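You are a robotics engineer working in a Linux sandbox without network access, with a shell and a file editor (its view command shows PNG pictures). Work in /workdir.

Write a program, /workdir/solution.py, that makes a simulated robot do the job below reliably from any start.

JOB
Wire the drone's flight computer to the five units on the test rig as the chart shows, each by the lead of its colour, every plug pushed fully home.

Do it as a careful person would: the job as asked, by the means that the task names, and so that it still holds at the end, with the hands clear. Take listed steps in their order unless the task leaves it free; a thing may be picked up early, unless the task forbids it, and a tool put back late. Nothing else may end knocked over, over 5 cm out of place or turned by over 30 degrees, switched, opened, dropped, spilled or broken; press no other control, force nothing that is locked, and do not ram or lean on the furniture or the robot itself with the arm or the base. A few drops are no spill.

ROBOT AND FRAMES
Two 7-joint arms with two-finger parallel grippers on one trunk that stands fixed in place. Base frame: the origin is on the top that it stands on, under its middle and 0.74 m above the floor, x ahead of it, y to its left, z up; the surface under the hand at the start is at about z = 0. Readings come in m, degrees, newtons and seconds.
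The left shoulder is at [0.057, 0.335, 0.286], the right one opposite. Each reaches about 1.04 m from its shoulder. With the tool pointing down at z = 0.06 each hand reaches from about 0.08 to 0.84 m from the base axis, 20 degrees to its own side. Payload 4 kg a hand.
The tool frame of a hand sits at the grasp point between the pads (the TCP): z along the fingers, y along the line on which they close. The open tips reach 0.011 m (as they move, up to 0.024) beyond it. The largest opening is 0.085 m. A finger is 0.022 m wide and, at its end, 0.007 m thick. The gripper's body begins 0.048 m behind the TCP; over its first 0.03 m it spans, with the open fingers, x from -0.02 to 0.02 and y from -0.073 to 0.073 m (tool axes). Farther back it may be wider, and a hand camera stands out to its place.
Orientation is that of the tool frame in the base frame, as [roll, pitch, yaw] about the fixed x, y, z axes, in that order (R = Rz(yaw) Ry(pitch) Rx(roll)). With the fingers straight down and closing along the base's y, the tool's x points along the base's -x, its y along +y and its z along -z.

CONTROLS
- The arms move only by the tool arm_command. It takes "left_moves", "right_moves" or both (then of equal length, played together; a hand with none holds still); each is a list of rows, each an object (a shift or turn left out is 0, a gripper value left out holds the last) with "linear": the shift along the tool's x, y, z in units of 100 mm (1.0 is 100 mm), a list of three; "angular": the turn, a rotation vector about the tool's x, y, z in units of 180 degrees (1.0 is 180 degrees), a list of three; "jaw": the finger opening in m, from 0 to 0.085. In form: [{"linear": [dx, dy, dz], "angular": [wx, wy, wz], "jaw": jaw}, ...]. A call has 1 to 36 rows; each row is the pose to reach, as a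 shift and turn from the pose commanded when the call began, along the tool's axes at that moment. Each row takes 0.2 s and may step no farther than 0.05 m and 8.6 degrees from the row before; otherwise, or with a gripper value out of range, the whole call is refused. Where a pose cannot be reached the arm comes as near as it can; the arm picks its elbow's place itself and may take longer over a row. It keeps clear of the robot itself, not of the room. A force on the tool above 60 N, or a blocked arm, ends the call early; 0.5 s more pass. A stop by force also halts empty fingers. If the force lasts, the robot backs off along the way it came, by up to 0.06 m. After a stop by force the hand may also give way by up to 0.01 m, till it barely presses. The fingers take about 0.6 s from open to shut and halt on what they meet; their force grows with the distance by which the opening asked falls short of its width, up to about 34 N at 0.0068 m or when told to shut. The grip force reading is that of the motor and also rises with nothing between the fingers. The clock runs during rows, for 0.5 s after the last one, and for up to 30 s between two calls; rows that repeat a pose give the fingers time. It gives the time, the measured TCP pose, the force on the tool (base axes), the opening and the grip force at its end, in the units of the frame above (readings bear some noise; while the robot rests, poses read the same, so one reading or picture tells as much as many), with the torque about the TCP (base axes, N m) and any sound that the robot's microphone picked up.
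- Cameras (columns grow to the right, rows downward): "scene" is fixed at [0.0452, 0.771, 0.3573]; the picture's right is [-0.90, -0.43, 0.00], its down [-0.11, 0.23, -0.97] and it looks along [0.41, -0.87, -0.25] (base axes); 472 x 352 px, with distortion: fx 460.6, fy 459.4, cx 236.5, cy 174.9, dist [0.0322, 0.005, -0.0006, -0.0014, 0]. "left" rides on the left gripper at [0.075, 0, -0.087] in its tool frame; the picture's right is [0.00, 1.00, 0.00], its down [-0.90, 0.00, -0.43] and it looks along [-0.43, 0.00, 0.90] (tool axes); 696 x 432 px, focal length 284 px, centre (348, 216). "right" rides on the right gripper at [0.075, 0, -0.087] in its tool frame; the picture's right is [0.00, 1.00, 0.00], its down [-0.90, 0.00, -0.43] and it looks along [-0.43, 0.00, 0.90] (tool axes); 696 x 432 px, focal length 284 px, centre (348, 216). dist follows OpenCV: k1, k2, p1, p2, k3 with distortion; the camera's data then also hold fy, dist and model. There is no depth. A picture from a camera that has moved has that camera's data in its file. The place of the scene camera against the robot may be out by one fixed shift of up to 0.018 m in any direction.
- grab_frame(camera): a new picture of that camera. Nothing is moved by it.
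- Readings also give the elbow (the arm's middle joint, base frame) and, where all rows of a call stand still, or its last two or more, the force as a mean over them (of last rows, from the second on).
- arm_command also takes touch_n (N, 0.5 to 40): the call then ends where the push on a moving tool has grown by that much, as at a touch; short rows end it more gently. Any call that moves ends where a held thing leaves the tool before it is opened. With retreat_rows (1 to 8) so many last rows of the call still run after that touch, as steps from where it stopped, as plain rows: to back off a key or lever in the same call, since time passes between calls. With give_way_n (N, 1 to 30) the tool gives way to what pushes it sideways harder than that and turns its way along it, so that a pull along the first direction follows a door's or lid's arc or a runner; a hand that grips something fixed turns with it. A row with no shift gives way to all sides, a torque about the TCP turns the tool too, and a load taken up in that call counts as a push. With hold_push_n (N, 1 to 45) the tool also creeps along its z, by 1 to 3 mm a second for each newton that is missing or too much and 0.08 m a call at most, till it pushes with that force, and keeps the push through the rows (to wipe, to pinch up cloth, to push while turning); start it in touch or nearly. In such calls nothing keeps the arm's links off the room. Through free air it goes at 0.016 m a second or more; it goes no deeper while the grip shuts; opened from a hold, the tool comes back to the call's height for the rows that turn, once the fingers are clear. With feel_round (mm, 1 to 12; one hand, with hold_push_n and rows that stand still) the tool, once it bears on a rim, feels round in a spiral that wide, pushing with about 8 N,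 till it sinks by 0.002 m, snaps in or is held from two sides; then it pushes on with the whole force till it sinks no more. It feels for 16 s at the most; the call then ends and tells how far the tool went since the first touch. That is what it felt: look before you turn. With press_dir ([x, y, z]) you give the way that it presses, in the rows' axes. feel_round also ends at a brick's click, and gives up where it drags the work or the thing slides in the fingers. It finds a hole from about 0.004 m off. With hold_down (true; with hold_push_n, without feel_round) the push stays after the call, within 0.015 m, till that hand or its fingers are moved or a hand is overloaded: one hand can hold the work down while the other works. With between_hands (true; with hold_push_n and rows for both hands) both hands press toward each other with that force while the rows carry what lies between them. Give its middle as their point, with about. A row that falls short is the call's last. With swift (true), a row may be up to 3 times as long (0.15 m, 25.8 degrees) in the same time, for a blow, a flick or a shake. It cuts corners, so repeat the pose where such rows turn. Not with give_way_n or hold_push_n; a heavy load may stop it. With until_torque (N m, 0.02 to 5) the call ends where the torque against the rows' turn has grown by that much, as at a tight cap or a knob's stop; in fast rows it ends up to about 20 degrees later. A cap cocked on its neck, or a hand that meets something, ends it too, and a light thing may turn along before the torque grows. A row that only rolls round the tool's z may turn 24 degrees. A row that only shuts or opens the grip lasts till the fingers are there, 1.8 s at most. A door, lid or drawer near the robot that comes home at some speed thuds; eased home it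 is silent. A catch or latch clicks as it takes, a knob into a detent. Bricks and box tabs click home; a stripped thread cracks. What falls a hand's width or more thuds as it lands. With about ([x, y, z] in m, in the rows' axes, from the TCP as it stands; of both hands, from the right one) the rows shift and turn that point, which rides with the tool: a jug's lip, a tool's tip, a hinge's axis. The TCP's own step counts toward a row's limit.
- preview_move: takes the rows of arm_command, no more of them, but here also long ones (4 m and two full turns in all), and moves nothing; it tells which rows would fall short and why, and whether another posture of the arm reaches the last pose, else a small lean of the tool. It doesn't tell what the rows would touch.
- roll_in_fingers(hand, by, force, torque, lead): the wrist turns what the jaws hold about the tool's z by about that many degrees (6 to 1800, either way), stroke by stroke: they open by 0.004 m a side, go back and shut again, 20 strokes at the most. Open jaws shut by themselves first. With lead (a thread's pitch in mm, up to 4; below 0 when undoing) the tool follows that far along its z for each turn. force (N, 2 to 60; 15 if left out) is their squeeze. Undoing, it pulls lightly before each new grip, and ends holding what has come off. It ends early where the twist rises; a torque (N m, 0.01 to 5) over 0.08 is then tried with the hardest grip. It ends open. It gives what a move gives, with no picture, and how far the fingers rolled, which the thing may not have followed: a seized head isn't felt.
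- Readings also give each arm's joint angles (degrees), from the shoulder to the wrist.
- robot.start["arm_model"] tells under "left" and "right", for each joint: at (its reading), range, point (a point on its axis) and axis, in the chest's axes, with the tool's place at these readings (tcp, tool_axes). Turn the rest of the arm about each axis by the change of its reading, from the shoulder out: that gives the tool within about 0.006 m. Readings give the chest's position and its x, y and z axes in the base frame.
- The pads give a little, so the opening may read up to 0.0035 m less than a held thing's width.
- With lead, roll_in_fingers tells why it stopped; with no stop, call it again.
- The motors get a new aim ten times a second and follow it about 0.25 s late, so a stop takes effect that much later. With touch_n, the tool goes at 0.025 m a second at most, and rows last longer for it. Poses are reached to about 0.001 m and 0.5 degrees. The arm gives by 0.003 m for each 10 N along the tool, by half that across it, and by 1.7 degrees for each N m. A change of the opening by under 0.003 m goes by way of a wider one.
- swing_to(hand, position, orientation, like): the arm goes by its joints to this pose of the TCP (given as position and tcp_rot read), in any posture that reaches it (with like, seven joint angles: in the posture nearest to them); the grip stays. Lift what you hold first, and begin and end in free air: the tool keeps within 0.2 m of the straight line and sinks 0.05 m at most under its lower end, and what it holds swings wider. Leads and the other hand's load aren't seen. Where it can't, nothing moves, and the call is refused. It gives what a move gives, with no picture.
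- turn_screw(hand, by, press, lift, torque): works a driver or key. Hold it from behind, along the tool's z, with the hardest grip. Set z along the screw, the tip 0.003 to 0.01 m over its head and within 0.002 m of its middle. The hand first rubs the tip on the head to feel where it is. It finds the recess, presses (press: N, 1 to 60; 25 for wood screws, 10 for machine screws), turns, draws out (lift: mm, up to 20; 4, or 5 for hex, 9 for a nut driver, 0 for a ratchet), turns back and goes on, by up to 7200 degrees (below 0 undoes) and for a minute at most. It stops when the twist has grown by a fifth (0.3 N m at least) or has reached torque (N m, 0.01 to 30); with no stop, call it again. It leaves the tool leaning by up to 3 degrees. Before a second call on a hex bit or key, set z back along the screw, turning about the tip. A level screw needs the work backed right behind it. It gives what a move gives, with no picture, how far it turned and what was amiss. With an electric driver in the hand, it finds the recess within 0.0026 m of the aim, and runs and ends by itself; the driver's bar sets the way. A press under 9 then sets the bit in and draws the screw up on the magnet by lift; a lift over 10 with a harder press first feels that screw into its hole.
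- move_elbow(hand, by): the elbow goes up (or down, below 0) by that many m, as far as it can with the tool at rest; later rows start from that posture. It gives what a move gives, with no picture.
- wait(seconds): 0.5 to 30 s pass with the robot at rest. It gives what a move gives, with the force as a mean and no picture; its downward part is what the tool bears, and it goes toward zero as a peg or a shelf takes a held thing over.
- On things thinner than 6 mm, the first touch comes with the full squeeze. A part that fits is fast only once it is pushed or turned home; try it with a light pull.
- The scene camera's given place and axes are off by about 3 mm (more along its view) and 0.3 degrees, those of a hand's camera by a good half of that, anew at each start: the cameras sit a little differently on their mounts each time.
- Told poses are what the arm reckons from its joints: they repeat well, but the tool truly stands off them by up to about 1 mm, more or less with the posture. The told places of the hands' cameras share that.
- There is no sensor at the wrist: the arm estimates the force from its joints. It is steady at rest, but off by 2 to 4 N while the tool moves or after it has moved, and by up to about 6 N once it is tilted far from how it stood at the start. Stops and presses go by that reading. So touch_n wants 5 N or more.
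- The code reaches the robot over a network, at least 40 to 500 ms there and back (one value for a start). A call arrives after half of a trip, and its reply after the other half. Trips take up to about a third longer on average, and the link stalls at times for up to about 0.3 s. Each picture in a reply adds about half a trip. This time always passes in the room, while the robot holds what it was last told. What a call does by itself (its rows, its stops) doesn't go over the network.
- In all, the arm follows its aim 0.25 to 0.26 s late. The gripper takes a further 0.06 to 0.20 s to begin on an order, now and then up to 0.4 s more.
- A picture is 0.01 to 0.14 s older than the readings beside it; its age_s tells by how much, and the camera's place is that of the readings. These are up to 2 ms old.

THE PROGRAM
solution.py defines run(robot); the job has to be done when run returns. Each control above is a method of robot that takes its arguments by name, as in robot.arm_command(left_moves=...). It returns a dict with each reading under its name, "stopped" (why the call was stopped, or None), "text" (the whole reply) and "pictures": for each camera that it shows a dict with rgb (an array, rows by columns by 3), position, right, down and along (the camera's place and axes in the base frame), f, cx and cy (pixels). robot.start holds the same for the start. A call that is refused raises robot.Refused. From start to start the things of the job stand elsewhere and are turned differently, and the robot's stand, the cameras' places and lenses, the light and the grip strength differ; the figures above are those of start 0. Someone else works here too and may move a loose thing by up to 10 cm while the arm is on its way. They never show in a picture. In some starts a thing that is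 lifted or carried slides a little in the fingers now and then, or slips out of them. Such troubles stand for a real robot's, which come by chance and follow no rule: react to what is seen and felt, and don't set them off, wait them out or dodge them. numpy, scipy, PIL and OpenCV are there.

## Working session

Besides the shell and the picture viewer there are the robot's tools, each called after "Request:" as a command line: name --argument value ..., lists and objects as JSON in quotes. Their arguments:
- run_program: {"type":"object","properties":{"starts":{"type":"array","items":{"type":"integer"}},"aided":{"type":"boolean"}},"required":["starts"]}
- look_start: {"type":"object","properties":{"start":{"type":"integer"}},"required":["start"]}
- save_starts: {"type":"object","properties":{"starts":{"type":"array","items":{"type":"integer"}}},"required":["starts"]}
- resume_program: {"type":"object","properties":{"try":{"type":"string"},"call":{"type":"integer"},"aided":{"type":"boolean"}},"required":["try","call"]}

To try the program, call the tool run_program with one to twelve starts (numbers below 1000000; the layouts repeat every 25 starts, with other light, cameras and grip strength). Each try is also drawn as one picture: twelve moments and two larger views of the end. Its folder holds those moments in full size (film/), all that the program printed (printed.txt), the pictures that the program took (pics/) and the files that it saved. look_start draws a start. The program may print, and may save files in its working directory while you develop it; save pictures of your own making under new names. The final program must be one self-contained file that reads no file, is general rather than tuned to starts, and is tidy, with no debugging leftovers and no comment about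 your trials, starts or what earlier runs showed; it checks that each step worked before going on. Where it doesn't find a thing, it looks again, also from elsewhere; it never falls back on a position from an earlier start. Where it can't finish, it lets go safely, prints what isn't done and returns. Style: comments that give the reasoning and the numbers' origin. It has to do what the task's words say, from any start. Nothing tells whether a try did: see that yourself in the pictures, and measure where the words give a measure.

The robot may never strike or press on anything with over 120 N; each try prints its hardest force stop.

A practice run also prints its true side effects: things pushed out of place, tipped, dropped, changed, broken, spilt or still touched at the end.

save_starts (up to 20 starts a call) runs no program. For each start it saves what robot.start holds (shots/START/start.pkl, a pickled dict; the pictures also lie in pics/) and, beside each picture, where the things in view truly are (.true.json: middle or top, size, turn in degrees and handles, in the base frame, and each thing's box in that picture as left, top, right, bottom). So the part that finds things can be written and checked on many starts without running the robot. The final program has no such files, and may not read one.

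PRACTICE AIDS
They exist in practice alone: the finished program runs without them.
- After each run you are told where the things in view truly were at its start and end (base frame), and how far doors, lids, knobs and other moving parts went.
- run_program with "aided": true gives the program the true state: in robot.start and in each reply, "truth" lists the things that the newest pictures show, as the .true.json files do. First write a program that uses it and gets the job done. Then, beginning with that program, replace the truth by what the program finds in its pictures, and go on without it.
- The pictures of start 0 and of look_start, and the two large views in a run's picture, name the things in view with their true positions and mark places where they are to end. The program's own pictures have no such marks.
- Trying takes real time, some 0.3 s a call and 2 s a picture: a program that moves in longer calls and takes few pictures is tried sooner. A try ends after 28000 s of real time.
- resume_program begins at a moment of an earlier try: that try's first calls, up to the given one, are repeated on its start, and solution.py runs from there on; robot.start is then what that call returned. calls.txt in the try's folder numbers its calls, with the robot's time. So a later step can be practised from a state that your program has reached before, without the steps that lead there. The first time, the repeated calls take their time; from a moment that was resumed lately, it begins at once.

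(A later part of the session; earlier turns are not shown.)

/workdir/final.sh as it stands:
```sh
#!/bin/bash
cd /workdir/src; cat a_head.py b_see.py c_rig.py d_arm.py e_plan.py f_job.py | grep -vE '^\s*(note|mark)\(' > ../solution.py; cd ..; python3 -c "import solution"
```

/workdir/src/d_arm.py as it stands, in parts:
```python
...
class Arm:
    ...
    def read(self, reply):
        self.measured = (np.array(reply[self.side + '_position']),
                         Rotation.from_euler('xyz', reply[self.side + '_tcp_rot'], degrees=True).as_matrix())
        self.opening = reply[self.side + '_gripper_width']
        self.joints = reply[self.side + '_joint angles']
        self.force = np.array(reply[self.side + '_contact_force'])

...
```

```bash
cd /workdir; sed -n 870,1340p solution.py
```

```text
        """The first move that can be found to get one of these plugs' leads aside."""
        colours = [plug.colour for plug in plugs if self.laid[plug.colour] < PATIENCE]
        return next(filter(None, map(self.aside, colours)), None)

    def between(self, plug, side, low, high=np.inf):
        """The shortest move that lays a plug between two distances toward one side (1 is left, -1 right)."""
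        def cost_of(xy):
            out = side * xy[:, 1]
            allowed = (out > low) & (out < high) & (xy[:, 0] > min(plug.xy[0], -0.14) - 0.02)
            return np.where(allowed, out - low + np.abs(xy[:, 0] - plug.xy[0]), np.inf)
        moves = self.to_spot(plug, self.arms, cost_of) if self.laid[plug.colour] < PATIENCE else None
        return moves and [moves[0]._replace(height=0.11)]       # any higher would lift the neighbour's bend too

    def uncover(self, colour):
        """A move that takes another lead off this one, which would hook round it if carried across."""
        for other in CHART:
            tops = [upper for upper, lower in self.crossings if {upper, lower} == {colour, other}]
            if other == colour or other not in tops:
                continue
            upper, lower = (other, colour) if tops[-1] == other else (colour, other)
            side = 1 if self.middle(upper) > self.middle(lower) else -1
            inner = min(self.loose(upper), key=lambda plug: side * plug.xy[1])
            nearest = max(self.loose(lower), key=lambda plug: side * plug.xy[1])
            outer, limit = self.partner(inner), side * self.far_end(inner)[1]
            if limit <= side * inner.xy[1]:
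                continue
            # The upper lead's inner plug goes over the lower one's. Where the two are hooked already, the lower
            # one lies on top at the front: its plug first goes between the upper one's, which undoes that crossing.
            plug, passed = (inner, nearest) if tops[0] == upper else (nearest, inner)
            # The fingers need 0.042 between plugs. The cable swings about its bend, so it follows by less
            # where the passed plug lies farther back.
            edge = max(side * inner.xy[1], side * nearest.xy[1]) + 0.042 + 0.5 * max(plug.xy[0] - passed.xy[0], 0)
            if outer is None or limit > edge + 0.045:
                return self.between(plug, side, edge, limit - 0.036 if outer else np.inf)
            # The outer plug has to make room first, and before it any free neighbour that must leave anyway.
            tied = {upper, *(under for _, under in self.crossings)}
            neighbours = [p for p in self.plugs if p.colour not in tied and -0.1 < side * p.xy[1] - edge < 0.14]
            return self.clear_away(neighbours) or self.between(outer, side, edge + 0.055)
        return None

    def hidden_end(self, colour):
        """A list with a guess at a plug that isn't seen: on or under the rig's front, where its cable leads."""
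        known = self.ends(colour, SURE)
        stray = [xy for table in self.maps for *xy, _ in table.stretches(colour)
                 if all(np.linalg.norm(end - xy) > LEG / 2 for end in known)]
        return [Plug(colour, np.add(max(stray), [PULL, 0]), 0)] if stray else []

    def pull(self, stuck, back, maps, arms):
        """A move that draws a plug along by its cable, gripped about that far back."""
        stretches = np.vstack([table.stretches(stuck.colour) for table in maps])
        tail = stuck.xy - back * heading(stuck.yaw)
        stretches = stretches[np.linalg.norm(stretches[:, :2] - stuck.xy, axis=1) > 0.036]     # behind the thick boot
        tried = [stuck.xy]
        for *xy, yaw in sorted(stretches, key=lambda stretch: np.linalg.norm(stretch[:2] - tail)):
            if np.linalg.norm(np.subtract(tried, xy), axis=1).min() < 0.008:
                continue
            tried.append(xy)
            yaw = yaw if heading(yaw) @ (stuck.xy - xy) > 0 else wrap(yaw + 180)
            plug = Plug(stuck.colour, xy + PULL * heading(yaw), yaw)    # as if the cable ran straight on to its plug
            spot = plug._replace(xy=np.array(xy))
            for grasp in self.grasps(plug, arms, backs=[PULL]):
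                if self.fits(spot, grasp):
                    return Move(plug, grasp, None, spot, 0)
        return None

    def next_moves(self, colour):
        """What to do next for a lead: one move, two for both hands at once, or None."""
        moves = self.toward_sockets(colour)
        if not moves:
            return None
        plug = moves[0].plug
        covered = [plug.colour]
        if len(moves) == 1 and moves[0].socket:
            # Once seated, the plug that reaches into a lead below could no longer be lifted off it.
            covered += [lower for upper, lower in self.crossings if upper == colour
                        and abs(plug.xy[1] - self.middle(lower)) < abs(self.far_end(plug)[1] - self.middle(lower))]
        return next(filter(None, map(self.uncover, covered)), moves)

    def toward_sockets(self, colour):
        """One hand does if the other end can stay where it is meanwhile; else both carry the lead."""
        pairs = self.pairs(colour)
        if not pairs:
            return None
        plug, socket = pairs[0]
        xy = socket_xy(socket)
        if self.partner(plug) is None or colour in self.one_handed or self.laid[colour] >= PATIENCE or (
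                abs(xy[1] - self.far_end(plug)[1]) < SLACK and not self.upsets_partner(plug, xy)):
            return self.clear_away(self.blockers(plug, xy)) or self.to_socket(plug, socket)
        covered = [other for other in self.plugs if other.colour != colour and under_loop(colour, other.xy, 0.03)]
        return self.clear_away(covered) or self.with_both_hands(colour)


# ---------------------------------------------------------------------------------- the job

# Where the hands look at the table from, as (x, distance to either side, lean). At a lean of -20 the
# camera looks almost straight down. The first view is the usual one; the second, closer to the robot,
# takes in the cables' bends; the third looks farther out and under the seated plugs.
VIEWS = ((-0.01, 0.2, -20), (-0.11, 0.14, -20), (-0.07, 0.3, -5))

# A plug in a hand: its nose's tip lies ahead of the TCP and below it.
Held = namedtuple('Held', 'plug grasp width ahead below')


def lookout(arm, view):
    x, aside, lean = view
    return pose_of(x, np.mean(RIG_Y) + arm.sign * aside, 0.26, 0, lean)


def still_holds(held):
    return abs(held.grasp.arm.opening - held.width) < 0.002


class Job:
    def __init__(self, robot):
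        self.body = Body(robot)
        self.planner = None
        self.seated = {}            # socket: the arm that filled it, and that arm's y when the plug was in
        self.pressed = False        # whether all plugs have had their last push
        self.one_handed = set()     # colours for which two hands at once didn't work
        self.missed = None          # the last plug that couldn't be gripped
        self.laid = Counter()       # how often each lead has been laid down since a plug last went in
        self.pulled = Counter()     # and how often it has been drawn along by its cable

    def rest_pose(self, arm):
        """Up and out to the arm's own side, and far enough ahead that the upper arm never passes upright."""
        return pose_of(*self.body.frame.from_base([0.45, 0.55 * arm.sign, 0.33]), 25 * arm.sign)

    def rise(self, arm):
        """A pose straight above the hand, clear of the rig (0.135 high)."""
        pose = arm.aimed
        pose[2] = max(pose[2], 0.17)
        return pose

    def withdraw(self, *arms):
        self.body.move({arm: [self.rise(arm), self.rest_pose(arm)] for arm in arms})

    def find_rig(self):
        """Set the body's frame to the rig's. False if the rig isn't seen from anywhere."""
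        body, arm = self.body, self.body.right
        for hand in body.arms:
            body.straighten(hand, self.rest_pose(hand))
        rough = spot_rig(body.robot.start['pictures']['right']) or spot_rig(body.robot.start['pictures']['left'])
        for x, y in ((0.35, -0.2), (0.35, -0.4), (0.35, 0.0), (0.5, -0.2)):
            if rough is None:
                body.move({arm: [pose_of(x, y, 0.38)], body.left: [self.rest_pose(body.left)]}, {arm: 0.085})
                rough = spot_rig(arm.snapshot())
        for _ in range(3):
            if rough is None:
                return False
            # From straight above, between the open fingers, the orange unit shows its top alone.
            body.frame = rough
            body.move({arm: [pose_of(-0.04, SOCKET_Y['PILOT'], 0.26, 0, -20)], body.left: [self.rest_pose(body.left)]},
                      {arm: 0.085})
            data = arm.snapshot()
            closer = spot_rig(data)
            if closer is not None and np.linalg.norm(closer.origin - rough.origin) < 0.02:
                body.frame = square_up(closer, data)
                return True
            rough = closer
        return False

    def survey(self):
        """Look over the table with both hands until all ten plugs are accounted for. Returns a Planner."""
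        body, maps = self.body, []
        tangled = self.planner is None or self.planner.crossings
        for view in VIEWS:
            body.move({arm: [self.rise(arm), lookout(arm, view)] for arm in body.arms})
            for arm in body.arms:
                # The picture spans 0.39 to either side; toward the middle the other hand's takes over.
                low, high = sorted(arm.pose[1] + arm.sign * np.array([-0.26, 0.38]))
                maps.append(TableMap(arm.picture(), (view[0] - 0.29, low), (0.03, high), self.seated))
                body.straighten(arm, lookout(arm, view))
            if tangled and view is VIEWS[0]:
                continue
            plugs, fallen = [], []
            for colour, sockets in CHART.items():
                filled = [socket for socket in sockets if socket in self.seated]
                fallen += [socket for socket in filled
                           if {table.holds(socket, colour) for table in maps} - {None} == {False}]
                if len(filled) < 2:
                    plugs += distinct([plug for table in maps for plug in table.plugs(colour)])[:2 - len(filled)]
            if not fallen and sum(plug.score > SURE for plug in plugs) + len(self.seated) == len(SOCKET_Y):
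                break
        for socket in fallen:
            del self.seated[socket]
        return self.survey() if fallen else Planner(body.arms, maps, plugs, self.seated, self.one_handed, self.laid)

    def look_closely(self, plug, grasp, make_way=True):
        """Hover over a grasp and map the table about it; meanwhile the other arm makes way."""
        arm, hover = grasp.arm, hover_pose(grasp_pose(plug, grasp))
        ways = {arm: [pose_of(*hover[:2], 0.17, *hover[3:]), hover] if arm.aimed[2] > 0.15 else [hover]}
        if make_way:
            ways[self.body.other(arm)] = [self.rest_pose(self.body.other(arm))]
        self.body.move(ways, {arm: opening(plug, grasp)})
        return TableMap(arm.picture(), plug.xy - 0.11, plug.xy + 0.11, self.seated)

    def pick(self, move, second=False):
        """Find the plug again from close by, following it if it has shifted, and grip it. Returns a Held or None."""
        plug, grasp = move.plug, move.grasp
        other = self.body.other(grasp.arm)
        self.missed = plug
        for _ in range(3):
            table = self.look_closely(plug, grasp, not second)
            # The first of two plugs, once moved, may have pulled the second along.
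            close = [p for p in table.plugs(plug.colour)
                     if p.score > SURE and np.linalg.norm(p.xy - plug.xy) < (0.08 if second else 0.025)]
            if not close or second and abs(close[0].xy[1] - other.pose[1]) < APART - 0.04:
                return None
            options = [g for g in self.planner.grasps(close[0], [grasp.arm], spare=0.0)
                       if g.lean == grasp.lean and reverse(g) == reverse(grasp)]
            if not options:
                return None
            shift = grasp_pose(close[0], options[0]) - grasp_pose(plug, grasp)
            plug, grasp = close[0], options[0]
            if np.linalg.norm(shift[:2]) < 0.012 and abs(shift[3]) < 20:
                break
        else:
            return None
        # A cable lying across the plug would be caught between the pads and carried along.
        if table.covers(plug) > 20:
            return None
        # The fingertips pass over a cable that lies close beside it.
        across = np.arange(SHAPE[plug.colour].width / 2 + 0.003, opening(plug, grasp) / 2 + 0.008, 0.001)
        fingers = footprint(plug.xy - grasp.back * heading(plug.yaw), plug.yaw + grasp.turn,
                            np.arange(-0.012, 0.0121, 0.001), np.r_[-across, across])
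        crowded = (table.at(np.maximum(table.others(plug.colour), table.layers[plug.colour]), fingers) > 0.5).sum()
        held = self.take(plug, grasp, CABLE + 0.0005 if crowded > 15 else 0.0015)
        if held:
            self.missed = None
        return held

    def take(self, plug, grasp, gap):
        """Come down from the hover, to gap above the table, and grip. Returns a Held or None."""
        arm, shape = grasp.arm, SHAPE[plug.colour]
        pose = arm.corrected(grasp_pose(plug, grasp, gap))
        if not arm.move(pose + pose_of(z=0.02), jaw=opening(plug, grasp)):
            return None
        if not arm.move(pose, step=0.005, touch_n=10) and arm.pose[2] > pose[2] + 0.002:
            return None
        arm.grip(0.0)
        widths = [CABLE] if by_cable(grasp) else [shape.width, shape.height]
        width = min(widths, key=lambda width: abs(arm.opening - width))
        if abs(arm.opening - width) > (0.003 if by_cable(grasp) else 0.0015):
            arm.grip(opening(plug, grasp))
            return None
        return Held(plug._replace(on_edge=width != widths[0]), grasp, arm.opening, grasp.back + shape.tip,
                    arm.pose[2] - shape.height / 2)

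    def draw_out(self, stuck):
        """Draw a plug that can't be gripped into the open by its cable. False if there is no way to."""
        planner = self.planner
        back = 0.045 + 0.035 * (self.pulled[stuck.colour] % 3)      # another piece of cable each time
        rough = planner.pull(stuck, back, planner.maps, planner.arms)
        if rough is None or self.pulled[stuck.colour] == PATIENCE:
            return False
        self.pulled[stuck.colour] += 1
        arm = rough.grasp.arm
        move = planner.pull(stuck, back, [self.look_closely(rough.plug, rough.grasp)], [arm])
        if move and reverse(move.grasp) == reverse(rough.grasp) and self.take(move.plug, move.grasp, 0.0005):
            # The plug slides on the table: hanging from the cable it would swing and tumble.
            arm.move(arm.aimed + pose_of(z=0.006), grasp_pose(move.spot, move.grasp, 0.006), step=0.01, touch_n=10)
            arm.grip(CABLE + 0.008)
        return True

    def carry(self, goals, height):
        """Lift, cross behind the seated plugs and come down to just above the goals."""
        ways = {}
        for arm, goal in goals.items():
            start = arm.aimed
            over = [start + share * (goal - start) for share in (0.15, 0.85)]
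            for pose in over:
                pose[0], pose[2] = min(pose[0], -0.07), height
            lifted = start.copy()
            lifted[2] = max(start[2], min(height, 0.09))    # finished cables arch up to 0.06
            ways[arm] = [lifted, *over, goal + pose_of(-0.005, 0, 0.03)]
        self.body.move(ways, step=0.03)

    def lay_down(self, held, spot, height):
        grasp = held.grasp._replace(turn=reverse(held.grasp))
        arm = grasp.arm
        pose = grasp_pose(spot, grasp)
        pose[2] = max(pose[2], held.below + SHAPE[spot.colour].height / 2) + 0.0005
        self.carry({arm: pose}, height)
        if arm.loaded:
            arm.move(pose + pose_of(z=0.008), step=0.03)
            arm.move(pose, step=0.004, touch_n=10)
        self.laid[spot.colour] += 1
        arm.grip(held.width + 0.008)

    def put_back(self, held):
        """Lay a plug on a clear spot near the hand, and not toward the other one."""
        arm, planner = held.grasp.arm, self.planner
        here = held.plug._replace(xy=arm.pose[:2], yaw=0)
        planner.replace(held.plug.xy, here)
        limit = arm.sign * self.body.other(arm).pose[1] + APART

        def cost_of(xy):
            return np.where(arm.sign * xy[:, 1] > limit, 0.5 * np.linalg.norm(xy - here.xy, axis=1), np.inf)
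        moves = planner.to_spot(here, planner.arms, cost_of, [held.grasp._replace(turn=reverse(held.grasp))])
        self.lay_down(held, moves[0].spot if moves else here._replace(xy=np.array([-0.08, here.xy[1]])), 0.095)

    def roll_over(self, held):
        """A plug that stood on edge is tipped well past its balance (30 degrees) and let go, to fall flat."""
        arm = held.grasp.arm
        pose = arm.aimed
        middle = pose[:3] + 0.017 * tool_axes(pose)[:, 2]
        middle[0], middle[2] = min(middle[0], -0.08), 0.019     # the lower finger then just clears the table
        for roll in (55, -55):
            tipped = pose_of(*middle, *pose[3:5], roll)
            tipped[:3] -= 0.017 * tool_axes(tipped)[:, 2]
            if arm.reaches(tipped) and has_room(tipped, 0.025, self.seated):
                arm.move(pose + pose_of(z=0.04), tipped + pose_of(z=0.04), tipped + pose_of(z=0.008), step=0.02)
                arm.move(tipped, step=0.004, touch_n=10)
                arm.grip(held.width + 0.008)
                arm.move(hover_pose(tipped), hover_pose(pose), step=0.02)
                return
        self.put_back(held)

    def plug_in(self, held, socket):
        """From just above the socket's front: line up by eye, feel for the mouth and push until the plug snaps in."""
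        arm, colour = held.grasp.arm, held.plug.colour
        shift = 0
        # A socket takes a plug up to 7 degrees askew. One that was picked with its tail propped up on a
        # cable points down, one that has slid in the fingers may point either way.
        for lean in (0, 12, -10):
            if not still_holds(held):
                break
            start = socket_pose(socket, held.ahead, held.below, lean)
            if lean == 0:
                arm.move(start, step=0.02)
                offset = socket_offset(arm.picture(), colour, arm.pose[:3] - [0, 0, held.below])
                shift = 0 if offset is None else arm.pose[1] + offset - SOCKET_Y[socket]
            if not arm.move(arm.corrected(start + pose_of(0.003, shift)), step=0.02):
                break
            self.body.log = ''
            arm.move(arm.aimed + pose_of(0.005), step=0.002, touch_n=8)
            # The latch takes 12 to 14 N; from about 22 N the plug slides in the fingers.
            arm.move(arm.aimed, arm.aimed, hold_push_n=18, feel_round=6, press_dir=tool_axes(start)[0].tolist())
            if 'snap' in self.body.log:
                self.seated[socket], self.pressed = (arm, arm.pose[1]), False
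                self.laid, self.pulled = Counter(), Counter()
                self.release(arm, colour)
                return
            arm.move(arm.aimed - pose_of(arm.aimed[0] - start[0]), step=0.004)
        if arm.loaded:
            self.put_back(held)

    def release(self, arm, colour):
        """Let go of a seated plug, with the fingers opened too little to touch its neighbours."""
        arm.move(arm.pose, jaw=SHAPE[colour].width + 0.005)
        arm.move(arm.aimed + pose_of(-0.004, 0, 0.05))

    def press_home(self):
        """The latches give by 0.002 when a cable is tugged, so in the end every plug is pushed in once more."""
        for arm in self.body.arms:
            self.withdraw(self.body.other(arm))
            for socket in sorted(self.seated, key=SOCKET_Y.get):
                filled_by, y = self.seated[socket]
                if filled_by is not arm:
                    continue
                colour = next(colour for colour in CHART if socket in CHART[colour])
                shape = SHAPE[colour]
                pose = pose_of(shape.depth - shape.tip - BACK - 0.001, y, SOCKET_Z + 0.02)
                over = [pose_of(*pose[:2], 0.17)] if arm.aimed[2] > 0.15 else []
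                arm.move(*over, pose + pose_of(z=0.05), pose + pose_of(z=0.02), jaw=shape.width + 0.009)
                if arm.move(arm.corrected(pose), step=0.005, touch_n=10) or arm.pose[2] < pose[2] + 0.004:
                    arm.grip(0.0)
                    arm.move(arm.aimed + pose_of(0.014), step=0.001, touch_n=14)
                self.release(arm, colour)
        self.pressed = True

    def with_one_hand(self, move):
        held = self.pick(move)
        if held and held.plug.on_edge:
            self.roll_over(held)
        elif held and move.socket:
            self.carry({held.grasp.arm: socket_pose(move.socket, held.ahead, held.below)}, move.height)
            self.plug_in(held, move.socket)
        elif held:
            self.lay_down(held, move.spot, move.height)

    def with_both_hands(self, first, second):
        arm, other = first.grasp.arm, second.grasp.arm
        one = self.pick(first)
        if one is None:
            return
        if one.plug.on_edge:
            self.roll_over(one)
            return
        # Make room for the second hand: over the finished cables, then so low that the other plug lies flat.
        y = arm.sign * max(arm.sign * arm.aimed[1], arm.sign * second.plug.xy[1] + APART)
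        arm.move(arm.aimed + pose_of(z=0.065), pose_of(-0.08, y, 0.1, 20 * arm.sign),
                 pose_of(-0.08, y, 0.075, 20 * arm.sign), step=0.025)
        two = self.pick(second, second=True) if still_holds(one) else None
        if two is None or two.plug.on_edge:
            self.one_handed.add(first.plug.colour)
            if two:
                other.grip(two.width + 0.008)
            self.withdraw(other)
            self.lay_down(one, first.plug, 0.095)
            return
        # The unit's plug goes in first; meanwhile the other hand waits on the computer's side.
        port, unit = CHART[first.plug.colour]
        leader, trailer = (one, two) if first.socket == unit else (two, one)
        waiting = pose_of(-0.08, SOCKET_Y[unit] + trailer.grasp.arm.sign * APART, 0.08)
        self.carry({leader.grasp.arm: socket_pose(unit, leader.ahead, leader.below), trailer.grasp.arm: waiting},
                   first.height)
        self.plug_in(leader, unit)
        self.withdraw(leader.grasp.arm)
        if trailer.grasp.arm.loaded:
            self.carry({trailer.grasp.arm: socket_pose(port, trailer.ahead, trailer.below)}, 0.11)
            self.plug_in(trailer, port)

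    def stuck_plugs(self, colour, moves, missed):
        """The plugs for which a grasp has just failed or can't be planned at all, the worst placed first."""
        planner = self.planner
        if moves:
            stuck = [move.plug for move in moves if missed and move.plug.colour == missed.colour
                     and (move.plug.score < SURE or np.linalg.norm(move.plug.xy - missed.xy) < 0.008)]
        elif planner.empty(colour) and not planner.loose(colour):
            return planner.hidden_end(colour)
        else:
            stuck = sorted(planner.loose(colour), key=lambda plug: len(planner.grasps(plug, planner.arms)))
        return sum(([plug] if plug.score > SURE else planner.hidden_end(plug.colour) for plug in stuck), [])

    def advance(self):
        """Survey the table and do the next thing. False once there is nothing left that can be done."""
        planner = self.planner = self.survey()
        missed, self.missed = self.missed, None
        for colour in CHART:
            moves = planner.next_moves(colour) or []
            if any(map(self.draw_out, self.stuck_plugs(colour, moves, missed))):
                return True
            if moves:
                (self.with_one_hand if len(moves) == 1 else self.with_both_hands)(*moves)
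                return True
        if self.pressed:
            return False
        self.press_home()
        return True

    def let_go(self):
        """Set down whatever the hands still hold, in front of the rig."""
        for arm in self.body.arms:
            if arm.loaded:
                x, y, z, yaw = arm.aimed[:4]
                way = [pose_of(min(x, -0.07), y, height, yaw) for height in (z, TIP + 0.002)]
                arm.move(*way, step=0.005, touch_n=10)
                arm.grip(arm.opening + 0.008)

    def work(self):
        if not self.find_rig():
            print('The rig was not found.')
            return
        blocks = 0
        for _ in range(50):     # up to three moves for each of the ten plugs, and the rest for mishaps
            try:
                if blocks == 3 or not self.advance():
                    return
            except (Blocked, self.body.robot.Refused) as trouble:
                print(f'Interrupted: {trouble}')
                blocks += 1
                self.let_go()


def run(robot):
    job = Job(robot)
    try:
        job.work()
        job.withdraw(*job.body.arms)
    except (Blocked, robot.Refused) as trouble:
```

```bash
cd /workdir; tail -n 16 solution.py; echo ------; grep -nE "note\(|mark\(|z_dev|open\(|truth|pickle|imwrite|\.save|trial|start [0-9]|earlier run|debug|TODO" solution.py; awk 'length>120' solution.py | wc -l; python3 -m pyflakes solution.py 2>&1 | head; grep -nE -B1 '^$' solution.py | awk 'BEGIN{n=0} /^[0-9]+:$/{n++; if(n>2) print; next} {n=0}'; cat src/z_dev.py
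```

```text
                print(f'Interrupted: {trouble}')
                blocks += 1
                self.let_go()


def run(robot):
    job = Job(robot)
    try:
        job.work()
        job.withdraw(*job.body.arms)
    except (Blocked, robot.Refused) as trouble:
        print(f'The arms cannot go on: {trouble}')
    for colour, sockets in CHART.items():
        for socket in sockets:
            if socket not in job.seated:
                print(f'Not done: the {colour} lead is not plugged into {socket}.')
------
0
python3.13: No module named pyflakes
391:

import sys, pickle, traceback, time
PRE=[]; DROP=0.3; REC=[]; LINES=[]; STATE={}
def fmt(a):
    if isinstance(a,Plug): return f"{a.colour[0]}({a.xy[0]*1e3:.0f},{a.xy[1]*1e3:.0f},{a.yaw:.0f}{'E' if a.on_edge else ''}|{a.score*100:.0f})"
    if isinstance(a,np.ndarray): return np.array2string(a,precision=4,suppress_small=True)
    if isinstance(a,(list,tuple)): return '['+' '.join(map(fmt,a))+']'
    if isinstance(a,(float,np.floating)): return f'{a:.4g}'
    return str(a)
def note(*a):
    if a[0] in('covered','crowded') and a[1]<10: return
    LINES.append('    '+' '.join(map(fmt,a)))
def mark(tag,a):
    if tag=='plan':
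        plugs,ms=a
        if not ms and STATE['job'].planner is STATE.get('pl'): return
        if not ms and len(STATE['job'].seated)<10 and not STATE['job'].planner.empty(sys._getframe(1).f_locals['colour']): return
        STATE['pl']=STATE['job'].planner; m=ms and ms[0]; STATE['n']=STATE.get('n',-1)+1
        REC.append(dict(tag='plan',plugs=[tuple(p) for p in plugs],pics=STATE['pics'][-len(STATE['pl'].maps):],frame=(STATE['job'].body.frame.origin,STATE['job'].body.frame.axes),seated=set(STATE['job'].seated),move=m and (tuple(m.plug),m.socket,m.spot and tuple(m.spot)),call=STATE['calls']))
        LINES.append(f"#{STATE['n']} t={STATE.get('clock',0):.0f} c{STATE['calls']} "+(' + '.join(f"{fmt(m.plug)} -> {m.socket or fmt(m.spot)} {m.grasp.arm.side[0]}{fmt(tuple(m.grasp[1:]))} h{m.height}" for m in ms) if m else 'none')+' '+','.join(a[0]+'/'+b[0] for a,b in STATE['pl'].crossings)+'   | '+' '.join(map(fmt,plugs)))
    if tag in('shut','push'): note('J',*np.round(a.joints).astype(int))
    if tag!='plan' and STATE.get('aided') and not DROP:
        r=STATE['robot'].grab_frame(camera=a.side); F=a.body.frame; p=a.pose
        REC.append(dict(tag=tag,pic=r['pictures'][a.side],pose=p,truth=r['truth'],w=a.opening,frame=(F.origin,F.axes)))
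        tip=p[:3]+0.02*tool_axes(p)[:,2]
        for t in r['truth']:
            d=F.from_base(t['centre'])-tip
            if 'plug' in t['name'] and np.linalg.norm(d)<0.015: note(tag,'true',np.r_[d[:2]@heading(p[3]),d[:2]@heading(p[3]+90),d[2]]*1e3//0.1/10,'tilt',t['tilt'],'yaw',round(wrap(2*(t['yaw']+90-p[3]))/2))
class Spy:
    def __init__(s,r): s._r=r
    def __getattr__(s,n):
        f=getattr(s._r,n)
        if n in('start','Refused'): return f
        def g(**k):
            if n=='arm_command' and STATE.pop('carry',0) and STATE['aided'] and STATE['rng'].random()<DROP:
                keys=[q for q in k if q.endswith('_moves')]; key=keys[STATE['rng'].integers(len(keys))]
                for q in keys: k[q]=(k[q]+[dict(k[q][-1]) for _ in range(6)])[:36]
                at=STATE['rng'].integers(2,len(k[key])-4)
                for i in range(at,len(k[key])): k[key][i]['jaw']=0.035 if i<at+3 else 0.0
                note('DROP',key[0],f'{at}/{len(k[key])-6}')
            r=f(**k); STATE['calls']+=1
            if n=='grab_frame': STATE['pics'].append(r['pictures'][k['camera']])
            STATE['clock']=r.get('clock',STATE.get('clock',0))
            if n!='grab_frame':
                ex=[l[:200].replace(' tool went since the first touch','') for l in r['text'].split('\n') if l and not l.startswith(('left_','right_','chest','clock','left joints','right joints','stops so','heard: snap')) and 'changed by as much' not in l and 'it sank and' not in l]
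                if ex: note('!',f"c{STATE['calls']}",*ex)
            return r
        return g
def run_dev(robot):
    STATE.update(calls=0,pics=[],aided='truth' in robot.start); STATE['robot']=robot=Spy(robot)
    if PRE: robot.start['pictures']={c:robot.grab_frame(camera=c)['pictures'][c] for c in('left','right')}
    STATE['rng']=np.random.default_rng(int(robot.start['pictures']['left']['rgb'].sum()))
    carry=Job.carry
    def spy_carry(s,*a): STATE['carry']=1; carry(s,*a)
    Job.carry=spy_carry
    init=Job.__init__
    def spy_init(s,r):
        init(s,r); STATE['job']=s
        for k in PRE: s.seated[k]=(s.body.left if SOCKET_Y[k]>-0.05 else s.body.right,SOCKET_Y[k])
    Job.__init__=spy_init
    try: run_real(robot)
    except Exception: LINES.append(traceback.format_exc()); print('CRASH')
    if STATE['aided'] and not DROP:
        T={}; job=STATE['job']; job.body.move({a:[lookout(a,VIEWS[0])] for a in job.body.arms})
        for c in('left','right'):
            for t in robot.grab_frame(camera=c)['truth']:
                if 'plug' in t['name']: T[tuple(np.round(t['centre'],3))]=t
        LINES.append('END '+' '.join(f"{t['name'][0]}{t['centre'][0]:.3f}/{t['tilt']}" for t in T.values()))
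    open('log.txt','w').write('\n'.join(LINES)+'\n'); pickle.dump(REC,open('rec.pkl','wb'))
    print('cycles',STATE.get('n'),'t',STATE.get('clock'))
run_real=run; run=run_dev
```

```bash
cd /workdir; tail -c 60 src/c_rig.py | od -c | tail -4; head -c 30 src/d_arm.py | od -c | head -2
python3 - <<'E'
import re
p='src/c_rig.py'; s=open(p).read().rstrip('\n')+'\n'; open(p,'w').write(s)
p='src/d_arm.py'; s='\n\n'+open(p).read().lstrip('\n'); open(p,'w').write(s)
E
./final.sh; sed -n 385,394p solution.py; python3 - <<'E'
import ast,re
src=open('/workdir/solution.py').read()
print('triple blanks',len(re.findall(r'\n\n\n\n',src)))
t=ast.parse(src)
names=[n.name for n in ast.walk(t) if isinstance(n,(ast.FunctionDef,ast.ClassDef))]
names+=[x.id for n in t.body if isinstance(n,ast.Assign) for tt in n.targets for x in ast.walk(tt) if isinstance(x,ast.Name)]
for n in names:
    if len(re.findall(r'\b'+n+r'\b',src))<2: print('unused',n)
for f in ast.walk(t):
    if isinstance(f,ast.FunctionDef):
        st={x.id for x in ast.walk(f) if isinstance(x,ast.Name) and isinstance(x.ctx,ast.Store)}|{a.arg for a in f.args.args}
        ld={x.id for x in ast.walk(f) if isinstance(x,ast.Name) and isinstance(x.ctx,ast.Load)}
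        u=st-ld-{'_','self'}
        if u: print(f.name,u)
E
cp solution.py tmp/final_v1.py; md5sum solution.py
```

```text
0000020   -       p   l   u   g   _   y       i   f       c   o   n   t
0000040   r   a   s   t   [   j   ,       k   ]       >       0   .   3
0000060       e   l   s   e       N   o   n   e  \n  \n
0000074
0000000  \n  \n   #       -   -   -   -   -   -   -   -   -   -   -   -
0000020   -   -   -   -   -   -   -   -   -   -   -   -   -   -
    contrast[np.abs(ys - plug_y) > 0.007] = 0
    contrast[:, np.abs(zs - SOCKET_Z) > 0.0065] = 0
    j, k = np.unravel_index(np.argmax(contrast), contrast.shape)
    return ys[j] - plug_y if contrast[j, k] > 0.3 else None


# ---------------------------------------------------------------------------------- moving

FINGERS_DOWN = np.diag([-1.0, 1.0, -1.0])
WRIST = 0.31                # from the TCP to the wrist's middle, by the arm's model
triple blanks 0
unused run
0b9a83fcff4681a60246dd79f636c62b  solution.py
```

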